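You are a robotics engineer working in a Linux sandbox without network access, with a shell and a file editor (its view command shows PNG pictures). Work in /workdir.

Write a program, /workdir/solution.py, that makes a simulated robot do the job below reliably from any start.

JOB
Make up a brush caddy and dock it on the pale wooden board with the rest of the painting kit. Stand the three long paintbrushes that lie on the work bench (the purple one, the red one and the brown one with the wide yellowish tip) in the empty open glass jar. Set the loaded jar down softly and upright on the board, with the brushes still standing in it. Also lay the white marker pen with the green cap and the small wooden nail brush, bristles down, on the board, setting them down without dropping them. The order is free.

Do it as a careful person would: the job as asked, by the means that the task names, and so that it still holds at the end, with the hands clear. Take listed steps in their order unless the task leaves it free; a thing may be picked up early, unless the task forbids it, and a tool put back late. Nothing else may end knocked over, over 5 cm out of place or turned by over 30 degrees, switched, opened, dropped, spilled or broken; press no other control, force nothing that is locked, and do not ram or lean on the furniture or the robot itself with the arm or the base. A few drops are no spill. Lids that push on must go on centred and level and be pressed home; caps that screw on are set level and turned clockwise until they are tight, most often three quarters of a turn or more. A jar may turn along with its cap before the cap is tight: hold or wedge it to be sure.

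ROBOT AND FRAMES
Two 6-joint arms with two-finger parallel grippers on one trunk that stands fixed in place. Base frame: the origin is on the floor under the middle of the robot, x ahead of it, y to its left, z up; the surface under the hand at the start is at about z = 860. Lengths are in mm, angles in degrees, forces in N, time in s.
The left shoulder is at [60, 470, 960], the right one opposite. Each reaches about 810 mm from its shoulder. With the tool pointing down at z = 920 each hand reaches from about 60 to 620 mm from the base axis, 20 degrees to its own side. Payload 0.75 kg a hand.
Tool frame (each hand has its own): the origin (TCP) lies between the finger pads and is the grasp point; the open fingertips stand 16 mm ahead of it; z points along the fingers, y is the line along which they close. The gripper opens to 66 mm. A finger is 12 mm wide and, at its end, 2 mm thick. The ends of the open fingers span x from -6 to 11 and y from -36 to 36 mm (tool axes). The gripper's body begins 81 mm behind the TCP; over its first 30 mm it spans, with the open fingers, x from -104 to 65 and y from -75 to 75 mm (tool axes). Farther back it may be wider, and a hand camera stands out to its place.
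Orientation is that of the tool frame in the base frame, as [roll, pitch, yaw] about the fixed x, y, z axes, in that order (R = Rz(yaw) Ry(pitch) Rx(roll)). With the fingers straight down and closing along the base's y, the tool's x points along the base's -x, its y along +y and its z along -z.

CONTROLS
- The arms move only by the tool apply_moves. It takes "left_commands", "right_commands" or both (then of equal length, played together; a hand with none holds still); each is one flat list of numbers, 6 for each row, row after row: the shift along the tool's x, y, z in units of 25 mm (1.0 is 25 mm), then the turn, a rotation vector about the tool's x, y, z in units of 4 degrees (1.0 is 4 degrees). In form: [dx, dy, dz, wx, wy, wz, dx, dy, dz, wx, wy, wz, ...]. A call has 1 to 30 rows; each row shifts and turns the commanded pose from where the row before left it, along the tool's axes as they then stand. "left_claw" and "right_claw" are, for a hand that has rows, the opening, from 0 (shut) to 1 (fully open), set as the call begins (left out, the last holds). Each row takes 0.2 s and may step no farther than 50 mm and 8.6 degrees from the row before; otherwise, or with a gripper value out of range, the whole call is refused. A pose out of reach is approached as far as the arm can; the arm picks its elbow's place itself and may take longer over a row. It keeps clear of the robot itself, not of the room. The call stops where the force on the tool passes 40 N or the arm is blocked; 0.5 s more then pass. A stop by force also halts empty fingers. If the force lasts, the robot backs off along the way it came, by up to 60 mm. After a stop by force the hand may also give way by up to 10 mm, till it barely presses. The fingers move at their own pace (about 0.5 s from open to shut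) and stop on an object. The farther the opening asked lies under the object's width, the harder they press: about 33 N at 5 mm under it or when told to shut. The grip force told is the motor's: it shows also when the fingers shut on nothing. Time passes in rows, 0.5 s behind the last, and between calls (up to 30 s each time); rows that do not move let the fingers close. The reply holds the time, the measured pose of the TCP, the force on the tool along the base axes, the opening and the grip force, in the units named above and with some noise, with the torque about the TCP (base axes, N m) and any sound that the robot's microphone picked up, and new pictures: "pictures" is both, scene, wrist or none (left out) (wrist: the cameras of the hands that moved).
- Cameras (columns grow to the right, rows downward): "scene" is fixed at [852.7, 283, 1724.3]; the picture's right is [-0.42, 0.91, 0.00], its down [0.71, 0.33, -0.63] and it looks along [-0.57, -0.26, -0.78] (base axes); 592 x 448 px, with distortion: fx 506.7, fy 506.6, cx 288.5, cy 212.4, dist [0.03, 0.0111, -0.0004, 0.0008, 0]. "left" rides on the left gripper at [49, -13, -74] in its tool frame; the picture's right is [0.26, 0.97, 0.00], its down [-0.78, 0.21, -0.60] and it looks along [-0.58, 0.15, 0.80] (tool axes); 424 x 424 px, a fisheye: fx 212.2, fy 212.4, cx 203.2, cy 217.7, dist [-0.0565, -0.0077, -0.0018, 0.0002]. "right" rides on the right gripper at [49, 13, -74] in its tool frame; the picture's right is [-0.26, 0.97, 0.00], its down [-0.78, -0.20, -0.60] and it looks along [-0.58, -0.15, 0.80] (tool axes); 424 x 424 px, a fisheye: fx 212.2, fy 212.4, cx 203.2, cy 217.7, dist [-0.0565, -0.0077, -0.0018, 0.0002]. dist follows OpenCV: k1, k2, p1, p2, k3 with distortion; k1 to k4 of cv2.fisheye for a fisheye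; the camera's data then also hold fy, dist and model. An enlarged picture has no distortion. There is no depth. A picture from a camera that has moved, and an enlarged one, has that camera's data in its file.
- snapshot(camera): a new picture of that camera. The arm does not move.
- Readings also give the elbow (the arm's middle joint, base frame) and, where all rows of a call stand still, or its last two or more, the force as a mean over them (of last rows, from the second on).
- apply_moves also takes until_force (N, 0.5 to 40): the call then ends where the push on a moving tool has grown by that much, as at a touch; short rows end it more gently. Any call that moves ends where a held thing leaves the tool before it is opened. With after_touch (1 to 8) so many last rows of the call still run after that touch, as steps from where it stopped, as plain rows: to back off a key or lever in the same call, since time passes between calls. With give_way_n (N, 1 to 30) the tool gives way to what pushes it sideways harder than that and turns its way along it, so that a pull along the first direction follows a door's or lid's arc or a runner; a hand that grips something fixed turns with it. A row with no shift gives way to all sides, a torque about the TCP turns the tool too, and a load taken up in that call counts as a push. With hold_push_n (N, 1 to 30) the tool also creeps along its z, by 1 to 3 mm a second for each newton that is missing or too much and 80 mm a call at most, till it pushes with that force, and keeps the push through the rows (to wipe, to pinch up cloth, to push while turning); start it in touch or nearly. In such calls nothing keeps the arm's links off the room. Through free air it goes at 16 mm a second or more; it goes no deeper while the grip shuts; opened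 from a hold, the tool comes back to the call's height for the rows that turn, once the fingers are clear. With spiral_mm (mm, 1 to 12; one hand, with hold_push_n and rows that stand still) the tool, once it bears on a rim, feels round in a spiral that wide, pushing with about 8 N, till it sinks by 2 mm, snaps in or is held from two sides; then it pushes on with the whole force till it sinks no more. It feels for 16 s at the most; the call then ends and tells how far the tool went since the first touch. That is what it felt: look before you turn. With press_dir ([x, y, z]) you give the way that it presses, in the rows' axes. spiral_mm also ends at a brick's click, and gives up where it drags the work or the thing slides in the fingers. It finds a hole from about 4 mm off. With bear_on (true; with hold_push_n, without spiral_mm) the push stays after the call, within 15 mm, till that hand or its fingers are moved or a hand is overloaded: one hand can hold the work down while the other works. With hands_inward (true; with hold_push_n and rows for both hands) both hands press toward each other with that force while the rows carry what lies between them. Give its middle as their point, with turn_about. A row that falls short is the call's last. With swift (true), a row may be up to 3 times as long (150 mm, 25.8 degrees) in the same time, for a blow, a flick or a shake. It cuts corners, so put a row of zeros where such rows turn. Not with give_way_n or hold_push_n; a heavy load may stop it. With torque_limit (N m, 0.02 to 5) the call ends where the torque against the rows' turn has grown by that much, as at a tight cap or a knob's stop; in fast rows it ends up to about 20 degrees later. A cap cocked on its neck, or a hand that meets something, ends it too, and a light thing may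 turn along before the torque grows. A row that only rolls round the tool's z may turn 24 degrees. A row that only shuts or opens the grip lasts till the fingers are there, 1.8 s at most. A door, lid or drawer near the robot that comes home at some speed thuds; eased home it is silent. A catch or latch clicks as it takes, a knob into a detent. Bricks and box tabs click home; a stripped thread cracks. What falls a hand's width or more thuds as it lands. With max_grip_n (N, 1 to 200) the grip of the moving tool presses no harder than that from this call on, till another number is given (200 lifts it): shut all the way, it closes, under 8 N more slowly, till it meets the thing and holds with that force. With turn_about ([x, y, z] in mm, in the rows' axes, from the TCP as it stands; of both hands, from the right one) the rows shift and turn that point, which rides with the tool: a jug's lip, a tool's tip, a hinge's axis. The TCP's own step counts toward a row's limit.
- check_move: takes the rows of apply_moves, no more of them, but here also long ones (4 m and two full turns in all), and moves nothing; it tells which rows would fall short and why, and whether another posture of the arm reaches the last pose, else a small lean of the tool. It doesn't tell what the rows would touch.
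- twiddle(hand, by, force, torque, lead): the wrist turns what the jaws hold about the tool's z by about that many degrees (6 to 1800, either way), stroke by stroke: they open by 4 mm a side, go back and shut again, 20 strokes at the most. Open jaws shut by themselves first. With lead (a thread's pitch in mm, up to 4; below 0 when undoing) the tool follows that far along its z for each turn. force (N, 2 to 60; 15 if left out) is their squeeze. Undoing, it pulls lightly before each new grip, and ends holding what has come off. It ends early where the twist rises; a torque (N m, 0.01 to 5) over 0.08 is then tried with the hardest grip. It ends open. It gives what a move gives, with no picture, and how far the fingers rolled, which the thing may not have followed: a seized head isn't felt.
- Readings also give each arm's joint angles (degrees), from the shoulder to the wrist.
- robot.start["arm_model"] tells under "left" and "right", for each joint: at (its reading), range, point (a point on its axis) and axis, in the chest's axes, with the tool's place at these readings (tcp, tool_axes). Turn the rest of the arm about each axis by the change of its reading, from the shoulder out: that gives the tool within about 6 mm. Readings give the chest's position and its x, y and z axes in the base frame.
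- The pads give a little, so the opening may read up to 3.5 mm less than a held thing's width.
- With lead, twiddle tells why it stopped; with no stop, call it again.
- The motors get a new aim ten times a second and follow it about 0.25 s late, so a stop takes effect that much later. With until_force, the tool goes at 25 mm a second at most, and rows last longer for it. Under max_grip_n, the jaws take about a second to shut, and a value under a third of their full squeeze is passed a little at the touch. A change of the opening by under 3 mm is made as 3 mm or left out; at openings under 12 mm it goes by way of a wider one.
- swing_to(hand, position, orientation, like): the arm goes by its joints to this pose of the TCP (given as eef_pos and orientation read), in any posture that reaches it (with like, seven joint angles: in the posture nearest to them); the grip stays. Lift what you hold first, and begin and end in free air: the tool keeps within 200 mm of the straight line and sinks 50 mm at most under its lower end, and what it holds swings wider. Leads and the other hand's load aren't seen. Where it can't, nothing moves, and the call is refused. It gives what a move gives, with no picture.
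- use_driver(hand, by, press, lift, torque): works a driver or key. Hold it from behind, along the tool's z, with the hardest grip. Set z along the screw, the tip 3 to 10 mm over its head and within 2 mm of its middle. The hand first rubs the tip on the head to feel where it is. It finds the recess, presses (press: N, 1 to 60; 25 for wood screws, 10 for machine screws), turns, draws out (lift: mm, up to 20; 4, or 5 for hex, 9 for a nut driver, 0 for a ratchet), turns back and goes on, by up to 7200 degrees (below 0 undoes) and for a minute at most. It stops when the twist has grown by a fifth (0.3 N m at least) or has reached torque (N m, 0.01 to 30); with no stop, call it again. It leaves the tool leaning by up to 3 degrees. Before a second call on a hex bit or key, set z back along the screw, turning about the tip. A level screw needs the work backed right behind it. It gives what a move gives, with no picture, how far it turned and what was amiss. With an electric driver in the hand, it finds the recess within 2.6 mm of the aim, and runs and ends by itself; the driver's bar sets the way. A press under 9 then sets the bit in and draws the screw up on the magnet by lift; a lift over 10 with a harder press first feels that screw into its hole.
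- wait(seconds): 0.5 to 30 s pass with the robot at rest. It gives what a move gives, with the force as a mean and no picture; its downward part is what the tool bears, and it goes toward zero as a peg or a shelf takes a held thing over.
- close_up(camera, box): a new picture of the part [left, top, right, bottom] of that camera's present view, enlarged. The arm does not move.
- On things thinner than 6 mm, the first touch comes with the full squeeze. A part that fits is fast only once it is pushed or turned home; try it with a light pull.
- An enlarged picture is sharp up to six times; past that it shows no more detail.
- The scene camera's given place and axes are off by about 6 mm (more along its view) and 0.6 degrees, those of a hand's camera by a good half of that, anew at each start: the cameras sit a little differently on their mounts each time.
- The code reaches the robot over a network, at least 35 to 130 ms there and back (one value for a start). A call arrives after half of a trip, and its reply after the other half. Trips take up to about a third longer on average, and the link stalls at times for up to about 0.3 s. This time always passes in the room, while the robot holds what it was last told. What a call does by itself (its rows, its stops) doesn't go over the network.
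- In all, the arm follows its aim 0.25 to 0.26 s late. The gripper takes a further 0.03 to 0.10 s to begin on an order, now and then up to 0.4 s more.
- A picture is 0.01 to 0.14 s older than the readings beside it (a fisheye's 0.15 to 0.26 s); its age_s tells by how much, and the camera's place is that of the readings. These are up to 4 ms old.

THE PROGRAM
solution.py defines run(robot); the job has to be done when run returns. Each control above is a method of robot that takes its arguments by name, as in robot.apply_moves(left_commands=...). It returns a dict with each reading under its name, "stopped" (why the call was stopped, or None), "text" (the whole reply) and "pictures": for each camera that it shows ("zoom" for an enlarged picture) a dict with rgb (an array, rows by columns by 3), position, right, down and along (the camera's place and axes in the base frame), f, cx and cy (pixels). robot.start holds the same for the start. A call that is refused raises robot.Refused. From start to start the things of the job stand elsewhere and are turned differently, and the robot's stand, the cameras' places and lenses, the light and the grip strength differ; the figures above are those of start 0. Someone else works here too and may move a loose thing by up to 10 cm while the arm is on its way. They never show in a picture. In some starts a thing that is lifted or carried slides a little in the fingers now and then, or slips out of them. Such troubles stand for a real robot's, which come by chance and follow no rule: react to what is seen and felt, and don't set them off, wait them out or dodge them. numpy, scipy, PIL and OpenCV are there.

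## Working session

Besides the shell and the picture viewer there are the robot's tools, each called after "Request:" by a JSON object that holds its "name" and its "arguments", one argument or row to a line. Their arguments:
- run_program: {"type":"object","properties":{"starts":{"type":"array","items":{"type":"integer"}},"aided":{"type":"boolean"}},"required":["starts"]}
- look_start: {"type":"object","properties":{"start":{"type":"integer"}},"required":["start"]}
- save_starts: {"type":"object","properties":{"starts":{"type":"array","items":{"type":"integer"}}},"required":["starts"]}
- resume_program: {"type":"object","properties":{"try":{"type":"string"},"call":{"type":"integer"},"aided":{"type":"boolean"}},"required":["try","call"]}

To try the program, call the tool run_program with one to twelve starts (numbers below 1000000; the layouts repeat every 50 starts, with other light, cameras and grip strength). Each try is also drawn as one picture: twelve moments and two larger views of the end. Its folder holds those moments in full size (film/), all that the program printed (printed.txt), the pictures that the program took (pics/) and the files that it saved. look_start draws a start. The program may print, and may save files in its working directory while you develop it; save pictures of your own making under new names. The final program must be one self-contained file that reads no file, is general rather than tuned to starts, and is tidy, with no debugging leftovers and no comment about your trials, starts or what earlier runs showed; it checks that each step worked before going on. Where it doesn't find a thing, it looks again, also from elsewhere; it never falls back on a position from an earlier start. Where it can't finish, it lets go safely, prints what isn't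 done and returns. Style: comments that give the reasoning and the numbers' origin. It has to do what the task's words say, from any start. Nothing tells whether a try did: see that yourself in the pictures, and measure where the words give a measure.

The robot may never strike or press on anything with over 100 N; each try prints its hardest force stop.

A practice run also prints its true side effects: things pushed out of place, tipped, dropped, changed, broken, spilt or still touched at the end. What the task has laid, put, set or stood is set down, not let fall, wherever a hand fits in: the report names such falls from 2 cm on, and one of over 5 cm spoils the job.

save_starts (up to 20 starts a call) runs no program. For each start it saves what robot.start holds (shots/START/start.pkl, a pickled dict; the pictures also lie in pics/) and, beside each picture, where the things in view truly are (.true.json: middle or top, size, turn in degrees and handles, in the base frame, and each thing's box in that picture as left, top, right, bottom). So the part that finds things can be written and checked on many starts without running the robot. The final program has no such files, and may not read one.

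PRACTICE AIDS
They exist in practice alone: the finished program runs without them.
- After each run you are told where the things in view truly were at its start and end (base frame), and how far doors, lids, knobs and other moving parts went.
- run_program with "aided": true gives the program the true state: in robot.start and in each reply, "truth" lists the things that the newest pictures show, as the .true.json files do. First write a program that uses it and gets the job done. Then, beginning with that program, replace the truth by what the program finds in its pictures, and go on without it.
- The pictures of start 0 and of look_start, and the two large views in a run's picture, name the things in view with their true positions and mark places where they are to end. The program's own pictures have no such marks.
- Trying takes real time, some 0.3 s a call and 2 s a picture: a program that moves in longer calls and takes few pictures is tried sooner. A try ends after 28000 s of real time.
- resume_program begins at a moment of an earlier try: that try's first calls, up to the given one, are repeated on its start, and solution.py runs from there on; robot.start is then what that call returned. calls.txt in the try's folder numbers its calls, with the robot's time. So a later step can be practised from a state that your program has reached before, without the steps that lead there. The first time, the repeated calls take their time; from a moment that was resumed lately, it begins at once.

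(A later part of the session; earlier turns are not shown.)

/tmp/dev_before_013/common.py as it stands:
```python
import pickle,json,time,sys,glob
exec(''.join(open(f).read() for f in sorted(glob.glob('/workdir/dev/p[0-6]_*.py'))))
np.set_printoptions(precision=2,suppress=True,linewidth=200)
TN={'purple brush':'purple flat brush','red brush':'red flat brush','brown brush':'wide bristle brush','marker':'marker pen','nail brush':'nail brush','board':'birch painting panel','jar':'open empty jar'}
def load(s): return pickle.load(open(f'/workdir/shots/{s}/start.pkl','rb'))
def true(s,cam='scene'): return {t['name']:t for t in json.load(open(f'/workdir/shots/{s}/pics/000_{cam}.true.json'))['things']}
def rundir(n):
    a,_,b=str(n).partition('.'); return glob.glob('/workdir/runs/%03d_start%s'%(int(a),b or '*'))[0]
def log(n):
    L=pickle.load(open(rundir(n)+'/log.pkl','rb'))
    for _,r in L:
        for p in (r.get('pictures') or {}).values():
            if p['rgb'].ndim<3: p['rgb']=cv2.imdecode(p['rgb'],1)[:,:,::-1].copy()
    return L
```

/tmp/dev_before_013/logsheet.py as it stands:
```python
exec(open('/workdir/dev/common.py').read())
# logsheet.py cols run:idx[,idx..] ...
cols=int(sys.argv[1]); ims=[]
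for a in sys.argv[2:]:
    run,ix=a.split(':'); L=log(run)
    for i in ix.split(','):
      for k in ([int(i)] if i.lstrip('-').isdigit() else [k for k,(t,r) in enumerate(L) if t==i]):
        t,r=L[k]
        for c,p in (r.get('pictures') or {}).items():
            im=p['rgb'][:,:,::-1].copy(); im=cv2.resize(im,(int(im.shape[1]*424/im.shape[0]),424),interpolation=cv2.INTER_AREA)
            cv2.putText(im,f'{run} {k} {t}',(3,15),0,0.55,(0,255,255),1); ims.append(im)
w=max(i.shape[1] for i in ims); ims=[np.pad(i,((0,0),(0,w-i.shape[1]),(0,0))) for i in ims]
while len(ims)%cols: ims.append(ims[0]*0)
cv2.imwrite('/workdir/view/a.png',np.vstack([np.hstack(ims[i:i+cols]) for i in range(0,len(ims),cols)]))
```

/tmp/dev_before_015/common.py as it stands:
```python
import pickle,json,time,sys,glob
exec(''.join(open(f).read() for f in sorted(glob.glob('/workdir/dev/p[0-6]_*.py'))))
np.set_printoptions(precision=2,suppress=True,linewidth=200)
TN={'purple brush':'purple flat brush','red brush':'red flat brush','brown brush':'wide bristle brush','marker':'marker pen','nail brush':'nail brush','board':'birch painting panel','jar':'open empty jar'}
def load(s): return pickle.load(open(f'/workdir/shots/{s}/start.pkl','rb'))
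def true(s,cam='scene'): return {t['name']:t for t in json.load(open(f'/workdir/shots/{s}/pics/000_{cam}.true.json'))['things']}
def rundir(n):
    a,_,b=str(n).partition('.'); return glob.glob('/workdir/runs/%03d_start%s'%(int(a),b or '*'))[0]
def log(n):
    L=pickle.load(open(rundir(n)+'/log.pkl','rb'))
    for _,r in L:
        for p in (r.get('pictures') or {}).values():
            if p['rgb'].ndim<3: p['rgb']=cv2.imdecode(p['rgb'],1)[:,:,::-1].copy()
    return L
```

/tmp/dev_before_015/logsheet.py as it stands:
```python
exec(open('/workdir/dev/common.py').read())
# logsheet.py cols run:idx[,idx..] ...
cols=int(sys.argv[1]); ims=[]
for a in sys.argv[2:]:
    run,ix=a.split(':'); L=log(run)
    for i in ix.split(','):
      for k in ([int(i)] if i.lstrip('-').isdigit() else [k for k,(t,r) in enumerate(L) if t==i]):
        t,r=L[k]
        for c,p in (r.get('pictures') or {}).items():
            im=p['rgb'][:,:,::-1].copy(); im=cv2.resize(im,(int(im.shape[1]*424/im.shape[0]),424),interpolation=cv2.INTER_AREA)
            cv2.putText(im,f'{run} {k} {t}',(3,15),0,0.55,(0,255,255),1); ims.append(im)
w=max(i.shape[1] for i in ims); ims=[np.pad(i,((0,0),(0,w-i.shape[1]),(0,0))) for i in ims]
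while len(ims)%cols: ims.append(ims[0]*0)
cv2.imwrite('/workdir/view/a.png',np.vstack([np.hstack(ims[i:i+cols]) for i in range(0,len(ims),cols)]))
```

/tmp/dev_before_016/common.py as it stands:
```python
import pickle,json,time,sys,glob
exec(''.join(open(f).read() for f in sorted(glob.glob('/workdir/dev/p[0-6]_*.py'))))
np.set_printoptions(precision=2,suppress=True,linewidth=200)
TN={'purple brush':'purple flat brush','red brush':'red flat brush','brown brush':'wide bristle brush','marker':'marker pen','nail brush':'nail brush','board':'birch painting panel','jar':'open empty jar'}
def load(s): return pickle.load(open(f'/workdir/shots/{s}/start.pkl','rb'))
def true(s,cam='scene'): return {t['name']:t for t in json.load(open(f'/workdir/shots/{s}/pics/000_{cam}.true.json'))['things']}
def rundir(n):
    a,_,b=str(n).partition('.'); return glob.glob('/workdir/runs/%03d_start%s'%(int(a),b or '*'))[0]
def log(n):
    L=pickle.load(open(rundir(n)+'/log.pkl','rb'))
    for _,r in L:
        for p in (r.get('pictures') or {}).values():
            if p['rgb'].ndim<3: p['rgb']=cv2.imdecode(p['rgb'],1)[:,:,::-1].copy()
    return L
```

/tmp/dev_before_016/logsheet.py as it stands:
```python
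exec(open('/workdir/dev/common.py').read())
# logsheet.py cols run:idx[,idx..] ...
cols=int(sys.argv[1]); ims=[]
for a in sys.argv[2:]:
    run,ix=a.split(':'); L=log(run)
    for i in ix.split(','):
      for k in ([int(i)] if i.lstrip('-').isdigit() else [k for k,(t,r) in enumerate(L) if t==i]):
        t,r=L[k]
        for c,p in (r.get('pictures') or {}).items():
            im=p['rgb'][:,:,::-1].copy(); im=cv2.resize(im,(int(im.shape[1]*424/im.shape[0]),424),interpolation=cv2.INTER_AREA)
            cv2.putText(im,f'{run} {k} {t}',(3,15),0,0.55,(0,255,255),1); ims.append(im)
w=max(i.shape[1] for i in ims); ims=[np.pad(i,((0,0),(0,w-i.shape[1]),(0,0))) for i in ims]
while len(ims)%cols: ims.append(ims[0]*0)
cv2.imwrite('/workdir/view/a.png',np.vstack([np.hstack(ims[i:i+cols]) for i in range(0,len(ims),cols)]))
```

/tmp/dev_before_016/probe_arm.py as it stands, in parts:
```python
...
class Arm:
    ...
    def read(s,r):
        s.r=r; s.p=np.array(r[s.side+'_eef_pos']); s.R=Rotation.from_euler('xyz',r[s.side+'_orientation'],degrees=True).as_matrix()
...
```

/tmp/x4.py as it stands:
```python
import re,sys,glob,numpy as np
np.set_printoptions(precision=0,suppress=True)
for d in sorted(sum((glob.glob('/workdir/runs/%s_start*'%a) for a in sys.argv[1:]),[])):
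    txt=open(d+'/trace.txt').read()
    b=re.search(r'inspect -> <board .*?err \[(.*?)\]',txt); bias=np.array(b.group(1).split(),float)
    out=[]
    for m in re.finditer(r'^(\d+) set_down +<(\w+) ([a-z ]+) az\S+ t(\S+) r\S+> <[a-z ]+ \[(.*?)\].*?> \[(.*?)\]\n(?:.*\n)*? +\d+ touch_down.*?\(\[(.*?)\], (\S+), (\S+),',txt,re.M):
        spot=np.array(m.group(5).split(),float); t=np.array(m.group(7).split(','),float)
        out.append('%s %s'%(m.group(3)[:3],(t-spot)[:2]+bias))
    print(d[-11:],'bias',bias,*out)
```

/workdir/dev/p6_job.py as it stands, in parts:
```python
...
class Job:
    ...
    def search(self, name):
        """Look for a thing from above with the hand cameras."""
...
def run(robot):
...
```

Request:
{"name": "run_program", "arguments": {
  "starts": [24,25,26,27,28,29,30,31],
  "aided": true
}}

```text
start 24: the program ran to its end; ended at 288 s after 187 calls; force stops 0; side effects: none; picture: runs/017_start24/film.png
truly, at the start (base frame, mm): purple flat brush middle [401.0, 180.0, 865.0], turned -76.0 degrees; open empty jar middle [428.0, -32.0, 903.0], turned 152.0 degrees; red flat brush middle [305.0, 198.0, 865.0], turned 83.0 degrees; wide bristle brush middle [349.0, -321.0, 865.0], turned 100.0 degrees; birch painting panel middle [265.0, -89.0, 869.0], turned 2.0 degrees; marker pen middle [218.0, 197.0, 869.0], turned -87.0 degrees; nail brush middle [246.0, -245.0, 877.0], turned -90.0 degrees; red-stained jar lid middle [547.0, -88.0, 865.0], turned 90.0 degrees; red pigment jar middle [582.0, -183.0, 917.0], turned -90.0 degrees; pigment spoon middle [550.0, 175.0, 867.0], turned 5.0 degrees; navy jar lid middle [584.0, 31.0, 865.0], turned -90.0 degrees; violet pigment jar middle [620.0, -108.0, 917.0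], turned -90.0 degrees; pencil middle [571.0, -242.0, 863.0], turned 157.0 degrees; lilac tissue middle [549.0, -303.0, 860.0], its own corners [[527.0, -226.0, 860.0], [476.0, -335.0, 860.0], [571.0, -379.0, 860.0], [622.0, -271.0, 860.0]], 100% lying open; white tissue middle [547.0, -324.0, 861.0], its own corners [[518.0, -250.0, 861.0], [477.0, -362.0, 860.0], [575.0, -398.0, 860.0], [616.0, -286.0, 862.0]], 100% lying open; dried dye root middle [662.0, -238.0, 952.0], turned -119.0 degrees
truly, at the end (base frame, mm): purple flat brush middle [335.0, -95.0, 975.0], turned 6.0 degrees; open empty jar middle [316.0, -108.0, 921.0], turned 159.0 degrees; red flat brush middle [336.0, -104.0, 967.0], turned 1.0 degrees; wide bristle brush middle [337.0, -115.0, 970.0], turned -5.0 degrees; birch painting panel middle [265.0, -87.0, 869.0], turned 2.0 degrees; marker pen middle [266.0, -44.0, 887.0], turned 178.0 degrees; nail brush middle [234.0, -100.0, 895.0], turned 39.0 degrees; white tissue middle [547.0, -324.0, 861.0], its own corners [[518.0, -250.0, 861.0], [477.0, -362.0, 860.0], [575.0, -398.0, 860.0], [616.0, -286.0, 862.0]], 100% lying open; granite grinding slab middle [565.0, 335.0, 870.0], turned -87.0 degrees; lilac tissue middle [549.0, -303.0, 860.0], its own corners [[527.0, -226.0, 860.0], [476.0, -335.0, 860.0], [571.0, -379.0, 860.0], [622.0, -271.0, 860.0]], 100% lying open; batch stamp middle [430.0, -770.0, 899.0], turned -90.0 degrees; recipe card middle [280.0, -830.0, 860.0], its own corners [[238.0, -769.0, 860.0], [246.0, -896.0, 860.0], [322.0, -891.0, 860.0], [313.0, -764.0, 860.0]], 100% lying open
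truly, parts that move: right hot plate heat dial turns from 210 (shut) to 0 (open) degrees: 210 at the start, 210 to 210 on the way, 210 at the end
OK calls 188 cpu 26 inset [8, 14, 6] apart [9, 21, 12] | ~45 nail brush [ 24 -62   0]; ~46 nail brush [  7 -19   0]

start 25: the program ran to its end; ended at 328 s after 200 calls; force stops 0; side effects: none; picture: runs/017_start25/film.png
truly, at the start (base frame, mm): purple flat brush middle [490.0, 220.0, 865.0], turned -90.0 degrees; open empty jar middle [574.0, 124.0, 903.0], turned 129.0 degrees; red flat brush middle [430.0, 193.0, 865.0], turned -88.0 degrees; wide bristle brush middle [515.0, -322.0, 865.0], turned 71.0 degrees; birch painting panel middle [385.0, -52.0, 869.0], turned 56.0 degrees; marker pen middle [369.0, 159.0, 869.0], turned -98.0 degrees; nail brush middle [335.0, -240.0, 877.0], turned -125.0 degrees
truly, at the end (base frame, mm): purple flat brush middle [454.0, -18.0, 974.0], turned -2.0 degrees; open empty jar middle [432.0, -25.0, 921.0], turned 110.0 degrees; red flat brush middle [453.0, -28.0, 967.0], turned -9.0 degrees; wide bristle brush middle [451.0, -37.0, 971.0], turned -10.0 degrees; birch painting panel middle [384.0, -51.0, 869.0], turned 56.0 degrees; marker pen middle [360.0, -35.0, 886.0], turned 56.0 degrees; nail brush middle [375.0, -97.0, 895.0], turned 92.0 degrees; weighing dish middle [450.0, 540.0, 875.0], turned -90.0 degrees; pestle middle [407.0, 729.0, 954.0], turned -34.0 degrees; mortar middle [436.0, 710.0, 905.0], turned -60.0 degrees; porcelain muller middle [585.0, 560.0, 911.0], turned -90.0 degrees; recipe card middle [380.0, -780.0, 860.0], its own corners [[338.0, -719.0, 860.0], [346.0, -846.0, 860.0], [422.0, -841.0, 860.0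], [413.0, -714.0, 860.0]], 100% lying open
truly, parts that move: right hot plate heat dial turns from 210 (shut) to 0 (open) degrees: 210 at the start, 210 to 210 on the way, 210 at the end
OK calls 201 cpu 33 inset [22, 2, 6] apart [0, 12, 18] | ~19 marker pen [15 80  0]; 19 the marker is not where it was; 60 touch marker foot 875; 115 tip at [-4. 16. 11.]

start 26: the program ran to its end; ended at 312 s after 195 calls; force stops 0; side effects: none; picture: runs/017_start26/film.png
truly, at the start (base frame, mm): purple flat brush middle [433.0, 254.0, 865.0], turned -92.0 degrees; open empty jar middle [462.0, 48.0, 903.0], turned 7.0 degrees; red flat brush middle [377.0, 224.0, 865.0], turned -100.0 degrees; wide bristle brush middle [482.0, -119.0, 865.0], turned 90.0 degrees; birch painting panel middle [340.0, -10.0, 869.0], turned -90.0 degrees; marker pen middle [254.0, 290.0, 869.0], turned 89.0 degrees; nail brush middle [278.0, -315.0, 877.0], turned 83.0 degrees; red-stained jar lid middle [597.0, -38.0, 865.0], turned 90.0 degrees; red pigment jar middle [632.0, -133.0, 917.0], turned -90.0 degrees; violet pigment jar middle [670.0, -58.0, 917.0], turned -90.0 degrees
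truly, at the end (base frame, mm): purple flat brush middle [384.0, 50.0, 974.0], turned 9.0 degrees; open empty jar middle [363.0, 39.0, 921.0], turned 7.0 degrees; red flat brush middle [384.0, 40.0, 967.0], turned 4.0 degrees; wide bristle brush middle [383.0, 29.0, 971.0], turned -2.0 degrees; birch painting panel middle [344.0, -11.0, 869.0], turned -90.0 degrees; marker pen middle [307.0, -10.0, 887.0], turned 91.0 degrees; nail brush middle [363.0, -49.0, 895.0], turned -50.0 degrees; weighing dish middle [400.0, 540.0, 875.0], turned -90.0 degrees; mortar middle [386.0, 710.0, 905.0], turned -60.0 degrees; porcelain muller middle [535.0, 560.0, 911.0], turned -90.0 degrees; recipe card middle [330.0, -780.0, 860.0], its own corners [[288.0, -719.0, 860.0], [296.0, -846.0, 860.0], [372.0, -841.0, 860.0], [363.0, -714.0, 860.0]], 100% lying open; batch stamp middle [480.0, -720.0, 899.0], turned -90.0 degrees; granite grinding slab middle [615.0, 385.0, 870.0], turned -87.0 degrees
truly, parts that move: right hot plate heat dial turns from 210 (shut) to 0 (open) degrees: 210 at the start, 210 to 210 on the way, 210 at the end
OK calls 196 cpu 29 inset [17, 6, 6] apart [7, 14, 15] | ~19 marker pen [ 51 -58   0]; 19 the marker is not where it was

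start 27: the program ran to its end; ended at 288 s after 182 calls; force stops 0; side effects: none; picture: runs/017_start27/film.png
truly, at the start (base frame, mm): purple flat brush middle [440.0, 170.0, 865.0], turned -90.0 degrees; open empty jar middle [547.0, 68.0, 903.0], turned 178.0 degrees; red flat brush middle [349.0, 207.0, 865.0], turned 70.0 degrees; wide bristle brush middle [446.0, -286.0, 865.0], turned 94.0 degrees; birch painting panel middle [368.0, -49.0, 869.0], turned -161.0 degrees; marker pen middle [277.0, 135.0, 869.0], turned 88.0 degrees; nail brush middle [304.0, -202.0, 877.0], turned 177.0 degrees; red-stained jar lid middle [597.0, -88.0, 865.0], turned 90.0 degrees; red pigment jar middle [632.0, -183.0, 917.0], turned -90.0 degrees; pigment spoon middle [600.0, 175.0, 867.0], turned 5.0 degrees
truly, at the end (base frame, mm): purple flat brush middle [438.0, -43.0, 974.0], turned -5.0 degrees; open empty jar middle [415.0, -51.0, 921.0], turned 156.0 degrees; red flat brush middle [436.0, -53.0, 967.0], turned -11.0 degrees; wide bristle brush middle [429.0, -54.0, 975.0], turned 15.0 degrees; birch painting panel middle [367.0, -46.0, 869.0], turned -161.0 degrees; marker pen middle [353.0, -14.0, 887.0], turned 21.0 degrees; nail brush middle [331.0, -84.0, 895.0], turned 60.0 degrees; weighing dish middle [400.0, 490.0, 875.0], turned -90.0 degrees; mortar middle [386.0, 660.0, 905.0], turned -60.0 degrees; porcelain muller middle [535.0, 510.0, 911.0], turned -90.0 degrees
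truly, parts that move: right hot plate heat dial turns from 210 (shut) to 0 (open) degrees: 210 at the start, 210 to 210 on the way, 210 at the end
OK calls 183 cpu 28 inset [18, 1, 11] apart [10, 15, 16] | ~42 nail brush [ 18 -51   0]; 114 tip at [-5.  5.  6.]

start 28: the program ran to its end; ended at 276 s after 177 calls; force stops 0; side effects: none; picture: runs/017_start28/film.png
truly, at the start (base frame, mm): purple flat brush middle [329.0, 196.0, 865.0], turned 84.0 degrees; open empty jar middle [485.0, 3.0, 903.0], turned 174.0 degrees; red flat brush middle [399.0, 176.0, 865.0], turned 90.0 degrees; wide bristle brush middle [398.0, -298.0, 865.0], turned 106.0 degrees; birch painting panel middle [303.0, -50.0, 869.0], turned -99.0 degrees; marker pen middle [285.0, 218.0, 869.0], turned 89.0 degrees; nail brush middle [282.0, -381.0, 877.0], turned 105.0 degrees; red-stained jar lid middle [597.0, -87.0, 865.0], turned 90.0 degrees; red pigment jar middle [632.0, -183.0, 917.0], turned -90.0 degrees; pigment spoon middle [600.0, 175.0, 867.0], turned 5.0 degrees; navy jar lid middle [634.0, 31.0, 865.0], turned -90.0 degrees
truly, at the end (base frame, mm): purple flat brush middle [353.0, -11.0, 972.0], turned -9.0 degrees; open empty jar middle [329.0, -8.0, 921.0], turned 166.0 degrees; red flat brush middle [349.0, 0.0, 968.0], turned -2.0 degrees; wide bristle brush middle [348.0, -20.0, 971.0], turned -12.0 degrees; birch painting panel middle [303.0, -50.0, 869.0], turned -99.0 degrees; marker pen middle [265.0, -40.0, 887.0], turned 83.0 degrees; nail brush middle [321.0, -93.0, 895.0], turned 124.0 degrees; porcelain muller middle [535.0, 510.0, 911.0], turned -90.0 degrees; white tissue middle [597.0, -324.0, 861.0], its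 own corners [[568.0, -250.0, 861.0], [527.0, -362.0, 860.0], [625.0, -398.0, 860.0], [666.0, -286.0, 862.0]], 100% lying open
truly, parts that move: right hot plate heat dial turns from 210 (shut) to 0 (open) degrees: 210 at the start, 210 to 210 on the way, 210 at the end
OK calls 178 cpu 26 inset [14, 0, 11] apart [12, 16, 12] | ~157 open empty [ 9 -3  0]

start 29: the program ran to its end; ended at 293 s after 180 calls; force stops 0; side effects: none; picture: runs/017_start29/film.png
truly, at the start (base frame, mm): purple flat brush middle [421.0, 227.0, 865.0], turned -66.0 degrees; open empty jar middle [504.0, 9.0, 903.0], turned -9.0 degrees; red flat brush middle [350.0, 120.0, 865.0], turned -90.0 degrees; wide bristle brush middle [466.0, -374.0, 865.0], turned -108.0 degrees; birch painting panel middle [339.0, -159.0, 869.0], turned -96.0 degrees; marker pen middle [289.0, 111.0, 869.0], turned 116.0 degrees; nail brush middle [366.0, -326.0, 877.0], turned 92.0 degrees; red pigment jar middle [632.0, -233.0, 917.0], turned -90.0 degrees; red-stained jar lid middle [597.0, -137.0, 865.0], turned 90.0 degrees; pigment spoon middle [600.0, 125.0, 867.0], turned 5.0 degrees
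truly, at the end (base frame, mm): purple flat brush middle [389.0, -97.0, 973.0], turned 9.0 degrees; open empty jar middle [367.0, -104.0, 921.0], turned -4.0 degrees; red flat brush middle [381.0, -88.0, 969.0], turned 16.0 degrees; wide bristle brush middle [388.0, -111.0, 971.0], turned 5.0 degrees; birch painting panel middle [339.0, -159.0, 869.0], turned -96.0 degrees; marker pen middle [299.0, -151.0, 887.0], turned 82.0 degrees; nail brush middle [344.0, -190.0, 895.0], turned -61.0 degrees; pestle middle [357.0, 629.0, 954.0], turned -34.0 degrees; weighing dish middle [400.0, 440.0, 875.0], turned -90.0 degrees; mortar middle [386.0, 610.0, 905.0], turned -60.0 degrees; porcelain muller middle [535.0, 460.0, 911.0], turned -90.0 degrees; white tissue middle [597.0, -374.0, 861.0], its own corners [[568.0, -300.0, 861.0], [527.0, -412.0, 860.0], [625.0, -448.0, 860.0], [666.0, -336.0, 862.0]], 100% lying open; lilac tissue middle [599.0, -353.0, 860.0], its own corners [[577.0, -276.0, 860.0], [526.0, -384.0, 860.0], [621.0, -429.0, 860.0], [672.0, -321.0, 860.0]], 100% lying open
truly, parts that move: right hot plate heat dial turns from 210 (shut) to 0 (open) degrees: 210 at the start, 210 to 210 on the way, 210 at the end
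OK calls 181 cpu 29 inset [13, 15, 0] apart [3, 18, 17] | 88 tip at [ 1. -7. 22.]

start 30: the program ran to its end; ended at 976 s after 646 calls; force stops 0; side effects: none; picture: runs/017_start30/film.png
truly, at the start (base frame, mm): purple flat brush middle [418.0, 233.0, 865.0], turned -88.0 degrees; open empty jar middle [414.0, 36.0, 903.0], turned 116.0 degrees; red flat brush middle [309.0, 324.0, 865.0], turned -68.0 degrees; wide bristle brush middle [427.0, -178.0, 865.0], turned 70.0 degrees; birch painting panel middle [278.0, -1.0, 869.0], turned -93.0 degrees; marker pen middle [202.0, 275.0, 869.0], turned 95.0 degrees; nail brush middle [316.0, -198.0, 877.0], turned 175.0 degrees; red pigment jar middle [582.0, -83.0, 917.0], turned -90.0 degrees; red-stained jar lid middle [547.0, 13.0, 865.0], turned 90.0 degrees; lilac tissue middle [549.0, -203.0, 860.0], its own corners [[527.0, -126.0, 860.0], [476.0, -234.0, 860.0], [571.0, -279.0, 860.0], [622.0, -171.0, 860.0]], 100% lying open; white tissue middle [547.0, -224.0, 861.0], its own corners [[518.0, -150.0, 861.0], [477.0, -262.0, 860.0], [575.0, -298.0, 860.0], [616.0, -186.0, 862.0]], 100% lying open; pencil middle [571.0, -142.0, 863.0], turned 157.0 degrees; violet pigment jar middle [620.0, -8.0, 917.0], turned -90.0 degrees; dried dye root middle [662.0, -138.0, 952.0], turned -119.0 degrees; ochre pigment jar middle [644.0, -128.0, 918.0], turned -90.0 degrees; navy jar lid middle [584.0, 131.0, 865.0], turned -90.0 degrees
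truly, at the end (base frame, mm): purple flat brush middle [331.0, 47.0, 973.0], turned -9.0 degrees; open empty jar middle [307.0, 45.0, 921.0], turned 116.0 degrees; red flat brush middle [326.0, 37.0, 967.0], turned -13.0 degrees; wide bristle brush middle [414.0, -165.0, 865.0], turned 70.0 degrees; birch painting panel middle [274.0, 0.0, 869.0], turned -93.0 degrees; marker pen middle [239.0, 2.0, 887.0], turned 83.0 degrees; nail brush middle [283.0, -25.0, 895.0], turned -54.0 degrees; weighing dish middle [350.0, 590.0, 875.0], turned -90.0 degrees; porcelain muller middle [485.0, 610.0, 911.0], turned -90.0 degrees; recipe card middle [280.0, -730.0, 860.0], its own corners [[238.0, -669.0, 860.0], [247.0, -796.0, 860.0], [322.0, -791.0, 860.0], [313.0, -664.0, 860.0]], 100% lying open; pestle middle [307.0, 779.0, 954.0], turned -34.0 degrees; mortar middle [336.0, 760.0, 905.0], turned -60.0 degrees; granite grinding slab middle [565.0, 435.0, 870.0], turned -87.0 degrees; pigment spoon middle [550.0, 275.0, 867.0], turned 5.0 degrees; white tissue middle [547.0, -224.0, 861.0], its own corners [[518.0, -150.0, 861.0], [477.0, -262.0, 860.0], [575.0, -298.0, 860.0], [616.0, -186.0, 862.0]], 100% lying open; dish of linseed oil middle [595.0, 615.0, 875.0], turned -90.0 degrees
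BAD ['brown brush'] calls 647 cpu 80 inset [16, 15, 1] apart [-3, 19, 10] | ~46 nail brush [  1 -59   0]; ~47 nail brush [  0 -14   0]; 47 the nail brush is not where it was; 128 the tip of the brown brush does not stay over the jar; 225 the tip of the brown brush does not stay over the jar; 315 the tip of the brown brush does not stay over the jar; 414 the brown brush cannot be brought to the jar; 509 the tip of the brown brush does not stay over the jar; 609 the brown brush cannot be brought to the jar

start 31: the program ran to its end; ended at 302 s after 183 calls; force stops 0; side effects: none; picture: runs/017_start31/film.png
truly, at the start (base frame, mm): purple flat brush middle [408.0, 200.0, 865.0], turned -87.0 degrees; open empty jar middle [504.0, -5.0, 903.0], turned 111.0 degrees; red flat brush middle [344.0, 274.0, 865.0], turned -96.0 degrees; wide bristle brush middle [420.0, -334.0, 865.0], turned -115.0 degrees; birch painting panel middle [352.0, -3.0, 869.0], turned -1.0 degrees; marker pen middle [279.0, 298.0, 869.0], turned -107.0 degrees; nail brush middle [276.0, -163.0, 877.0], turned 133.0 degrees; red-stained jar lid middle [597.0, -38.0, 865.0], turned 90.0 degrees; red pigment jar middle [632.0, -133.0, 917.0], turned -90.0 degrees; lilac tissue middle [599.0, -253.0, 860.0], its own corners [[577.0, -176.0, 860.0], [526.0, -285.0, 860.0], [621.0, -329.0, 860.0], [672.0, -221.0, 860.0]], 100% lying open
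truly, at the end (base frame, mm): purple flat brush middle [402.0, -43.0, 975.0], turned -46.0 degrees; open empty jar middle [395.0, -20.0, 921.0], turned 114.0 degrees; red flat brush middle [406.0, -19.0, 972.0], turned -17.0 degrees; wide bristle brush middle [417.0, -16.0, 970.0], turned 19.0 degrees; birch painting panel middle [352.0, -4.0, 869.0], turned 0.0 degrees; marker pen middle [352.0, 36.0, 887.0], turned 0.0 degrees; nail brush middle [305.0, -25.0, 895.0], turned -140.0 degrees; recipe card middle [330.0, -780.0, 860.0], its own corners [[288.0, -719.0, 860.0], [296.0, -846.0, 860.0], [372.0, -841.0, 860.0], [363.0, -714.0, 860.0]], 100% lying open; granite grinding slab middle [615.0, 385.0, 870.0], turned -87.0 degrees
truly, parts that move: right hot plate heat dial turns from 210 (shut) to 0 (open) degrees: 210 at the start, 210 to 210 on the way, 210 at the end
OK calls 184 cpu 29 inset [16, 0, 13] apart [12, 13, 15] | ~122 red flat b [-40 -45   0]; 122 the red brush is not where it was
```

```bash
cd /workdir && python3 /tmp/x4.py 017; sed -n '/^10[0-9] pick /,/^14[0-9] survey/p' runs/017_start30/trace.txt | grep -v has_fallen | cut -c1-150 | head -50; grep -E "fit_tip|fit_rim|Looking" runs/017_start30/trace.txt | sed -n 22,60p | cut -c1-100
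```

```text
017_start24 bias [4. 6.] mar [1. 3.] nai [10.  9.] jar [2. 2.]
017_start25 bias [-2. -0.] nai [-2. -1.] mar [ 1. -1.] jar [ 1. -1.] jar [-2.  1.]
017_start26 bias [-4. -6.] mar [5. 1.] nai [-2.  2.] jar [1. 0.]
017_start27 bias [-10. -12.] mar [-2. -6.] nai [-2. -2.] jar [ 2. -0.]
017_start28 bias [-6.  2.] mar [2. 2.] nai [1. 3.] jar [ 2. -2.]
017_start29 bias [4. 0.] mar [-0.  0.] nai [-11.  13.] jar [-2.  8.]
017_start30 bias [-8.  7.] mar [ 4. -1.] nai [-16.  21.] bro [-6.  6.] bro [-6. 10.] bro [-6. 10.] bro [-12.  12.] bro [-16.  15.] bro [-18.  17.] jar [ 1. -2.]
017_start31 bias [-4.  0.] mar [-1. -1.] nai [-4.  1.] jar [-1.  3.]
  196 fit_tip -> [-17.5  25.9   0. ] 0.83 
  198 fit_rim -> <jar [411.4  41.6 860. ] y0 s0.41 err [-2.6  5.6] 0> 
  198 fit_tip -> [-28.7  28.7   0. ] 0.78 
  200 fit_rim -> <jar [412.1  41.6 860. ] y0 s0.34 err [-1.9  5.6] 0> 
  219 fit_rim -> <jar [410.   42.3 860. ] y0 s0.61 err [-4.   6.3] 0> 
  219 fit_tip -> [18.2 -4.9  0. ] 1.00 
  221 fit_rim -> <jar [411.4  41.6 860. ] y0 s0.54 err [-2.6  5.6] 0> 
  221 fit_tip -> [-11.2  18.2   0. ] 0.84 
  223 fit_rim -> <jar [411.4  41.6 860. ] y0 s0.43 err [-2.6  5.6] 0> 
  223 fit_tip -> [-21.7  22.4   0. ] 0.81 
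  225 fit_rim -> <jar [411.4  41.6 860. ] y0 s0.38 err [-2.6  5.6] 0> 
  225 fit_tip -> [-22.4  22.4   0. ] 0.76 
Looking again: the tip of the brown brush does not stay over the jar
  260 fit_rim -> <jar [409.3  42.3 860. ] y0 s0.62 err [-4.7  6.3] 0> 
  260 fit_tip -> [18.2 -3.5  0. ] 1.00 
  263 fit_rim -> <jar [411.4  41.6 860. ] y0 s0.52 err [-2.6  5.6] 0> 
  263 fit_tip -> [-26.6  34.3   0. ] 0.82 
  265 fit_rim -> <jar [411.4  41.6 860. ] y0 s0.39 err [-2.6  5.6] 0> 
  265 fit_tip -> [-34.3  33.6   0. ] 0.71 
  267 fit_rim -> <jar [412.1  42.3 860. ] y0 s0.32 err [-1.9  6.3] 0> 
  284 fit_rim -> <jar [410.   42.3 860. ] y0 s0.62 err [-4.   6.3] 0> 
  284 fit_tip -> [18.2 -3.5  0. ] 1.00 
  287 fit_rim -> <jar [411.4  41.6 860. ] y0 s0.52 err [-2.6  5.6] 0> 
  287 fit_tip -> [-18.2  26.6   0. ] 0.82 
  289 fit_rim -> <jar [411.4  41.6 860. ] y0 s0.41 err [-2.6  5.6] 0> 
  289 fit_tip -> [-34.3  32.9   0. ] 0.76 
  291 fit_rim -> <jar [412.1  42.3 860. ] y0 s0.33 err [-1.9  6.3] 0> 
  308 fit_rim -> <jar [409.3  42.3 860. ] y0 s0.62 err [-4.7  6.3] 0> 
  308 fit_tip -> [17.5 -3.5  0. ] 1.00 
  311 fit_rim -> <jar [411.4  41.6 860. ] y0 s0.53 err [-2.6  5.6] 0> 
  311 fit_tip -> [-16.1  23.1   0. ] 0.82 
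  313 fit_rim -> <jar [411.4  41.6 860. ] y0 s0.42 err [-2.6  5.6] 0> 
  313 fit_tip -> [-25.2  25.9   0. ] 0.79 
  315 fit_rim -> <jar [412.1  41.6 860. ] y0 s0.35 err [-1.9  5.6] 0> 
  315 fit_tip -> [-18.9  19.6   0. ] 0.69 
Looking again: the tip of the brown brush does not stay over the jar
  351 fit_rim -> <jar [409.3  42.3 860. ] y0 s0.61 err [-4.7  6.3] 0> 
  351 fit_tip -> [21.7 -3.5  0. ] 1.00 
  354 fit_rim -> <jar [411.4  41.6 860. ] y0 s0.51 err [-2.6  5.6] 0> 
```

```bash
cd /workdir && python3 dev/logsheet.py 3 17.30:219,221,223 17.15:0 2>/dev/null || python3 dev/logsheet.py 3 17.30:219,221,223; cp view/a.png view/b.png; grep -B1 -A8 "bring_to_board   <.* nail" runs/017_start{24,29,30}/trace.txt | grep -E "fit_load|load_error|set_down|touch" | cut -c9-160; python3 - <<'E'
exec(open('/workdir/dev/common.py').read())
import re,subprocess
a=[]
for s in (24,29,30):
    t=open('/workdir/runs/017_start%d/trace.txt'%s).read(); a.append('17.%d:%s'%(s,re.search(r'(\d+) fit_load -> <nail',t).group(1)))
subprocess.run(['python3','/workdir/dev/logsheet.py','3']+a)
cv2.imwrite('/workdir/view/a.png',np.vstack([cv2.imread('/workdir/view/b.png'),cv2.imread('/workdir/view/a.png')[:,:cv2.imread('/workdir/view/b.png').shape[1]]]) if cv2.imread('/workdir/view/a.png').shape[1]>=cv2.imread('/workdir/view/b.png').shape[1] else np.vstack([cv2.imread('/workdir/view/b.png')[:,:cv2.imread('/workdir/view/a.png').shape[1]],cv2.imread('/workdir/view/a.png')]))
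E
```

```text
_start24/trace.txt-  57 fit_load -> <nail brush [250.9 -90.8 902.2] y-141 s0.56 err [-7.1 -2.8] 0> 
_start24/trace.txt-  57 load_error -> [24. 13.  0.] 
_start24/trace.txt-58 set_down   <right nail brush az0 t0 r0> <nail brush [ 227.9 -102.7  878. ] y-141 s0.00 err [-30.1 -14.7] 0> [-24. -13.  -1.]
_start24/trace.txt-  62 touch_down -> True z 910.5 gap 35.0 F [1.7, -0.3, 7.8] ([234.0, -100.0, 895.0], 39.0, 2, [878.0, 913.0])
_start29/trace.txt-  57 fit_load -> <nail brush [ 375.8 -213.6  902.7] y-60 s0.65 err [ 14.8 -12.6] 1> 
_start29/trace.txt-  57 load_error -> [15. -7.  0.] 
_start29/trace.txt-58 set_down   <right nail brush az0 t0 r0> <nail brush [ 360.3 -204.8  878. ] y-60 s0.00 err [-0.7 -3.8] 1> [-15.    7.   -0.7]
_start29/trace.txt-  61 touch_down -> True z 913.4 gap 35.1 F [0.4, 0.8, 7.6] ([345.0, -192.0, 898.0], -61.0, 4, [877.0, 919.0])
_start30/trace.txt-  63 fit_load -> <nail brush [307.6 -61.9 903.2] y-55 s0.60 err [ 10.6 -13.9] -1> 
_start30/trace.txt-  63 load_error -> [ 17. -24.   0.] 
_start30/trace.txt-64 set_down   <right nail brush az0 t0 r0> <nail brush [291.2 -38.1 878. ] y-55 s0.00 err [-5.8  9.9] -1> [-17.   24.   -1.1]
_start30/trace.txt-  67 touch_down -> True z 910.8 gap 35.2 F [0.6, 1.9, 8.1] ([283.0, -24.0, 896.0], -54.0, 4, [878.0, 914.0])
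```

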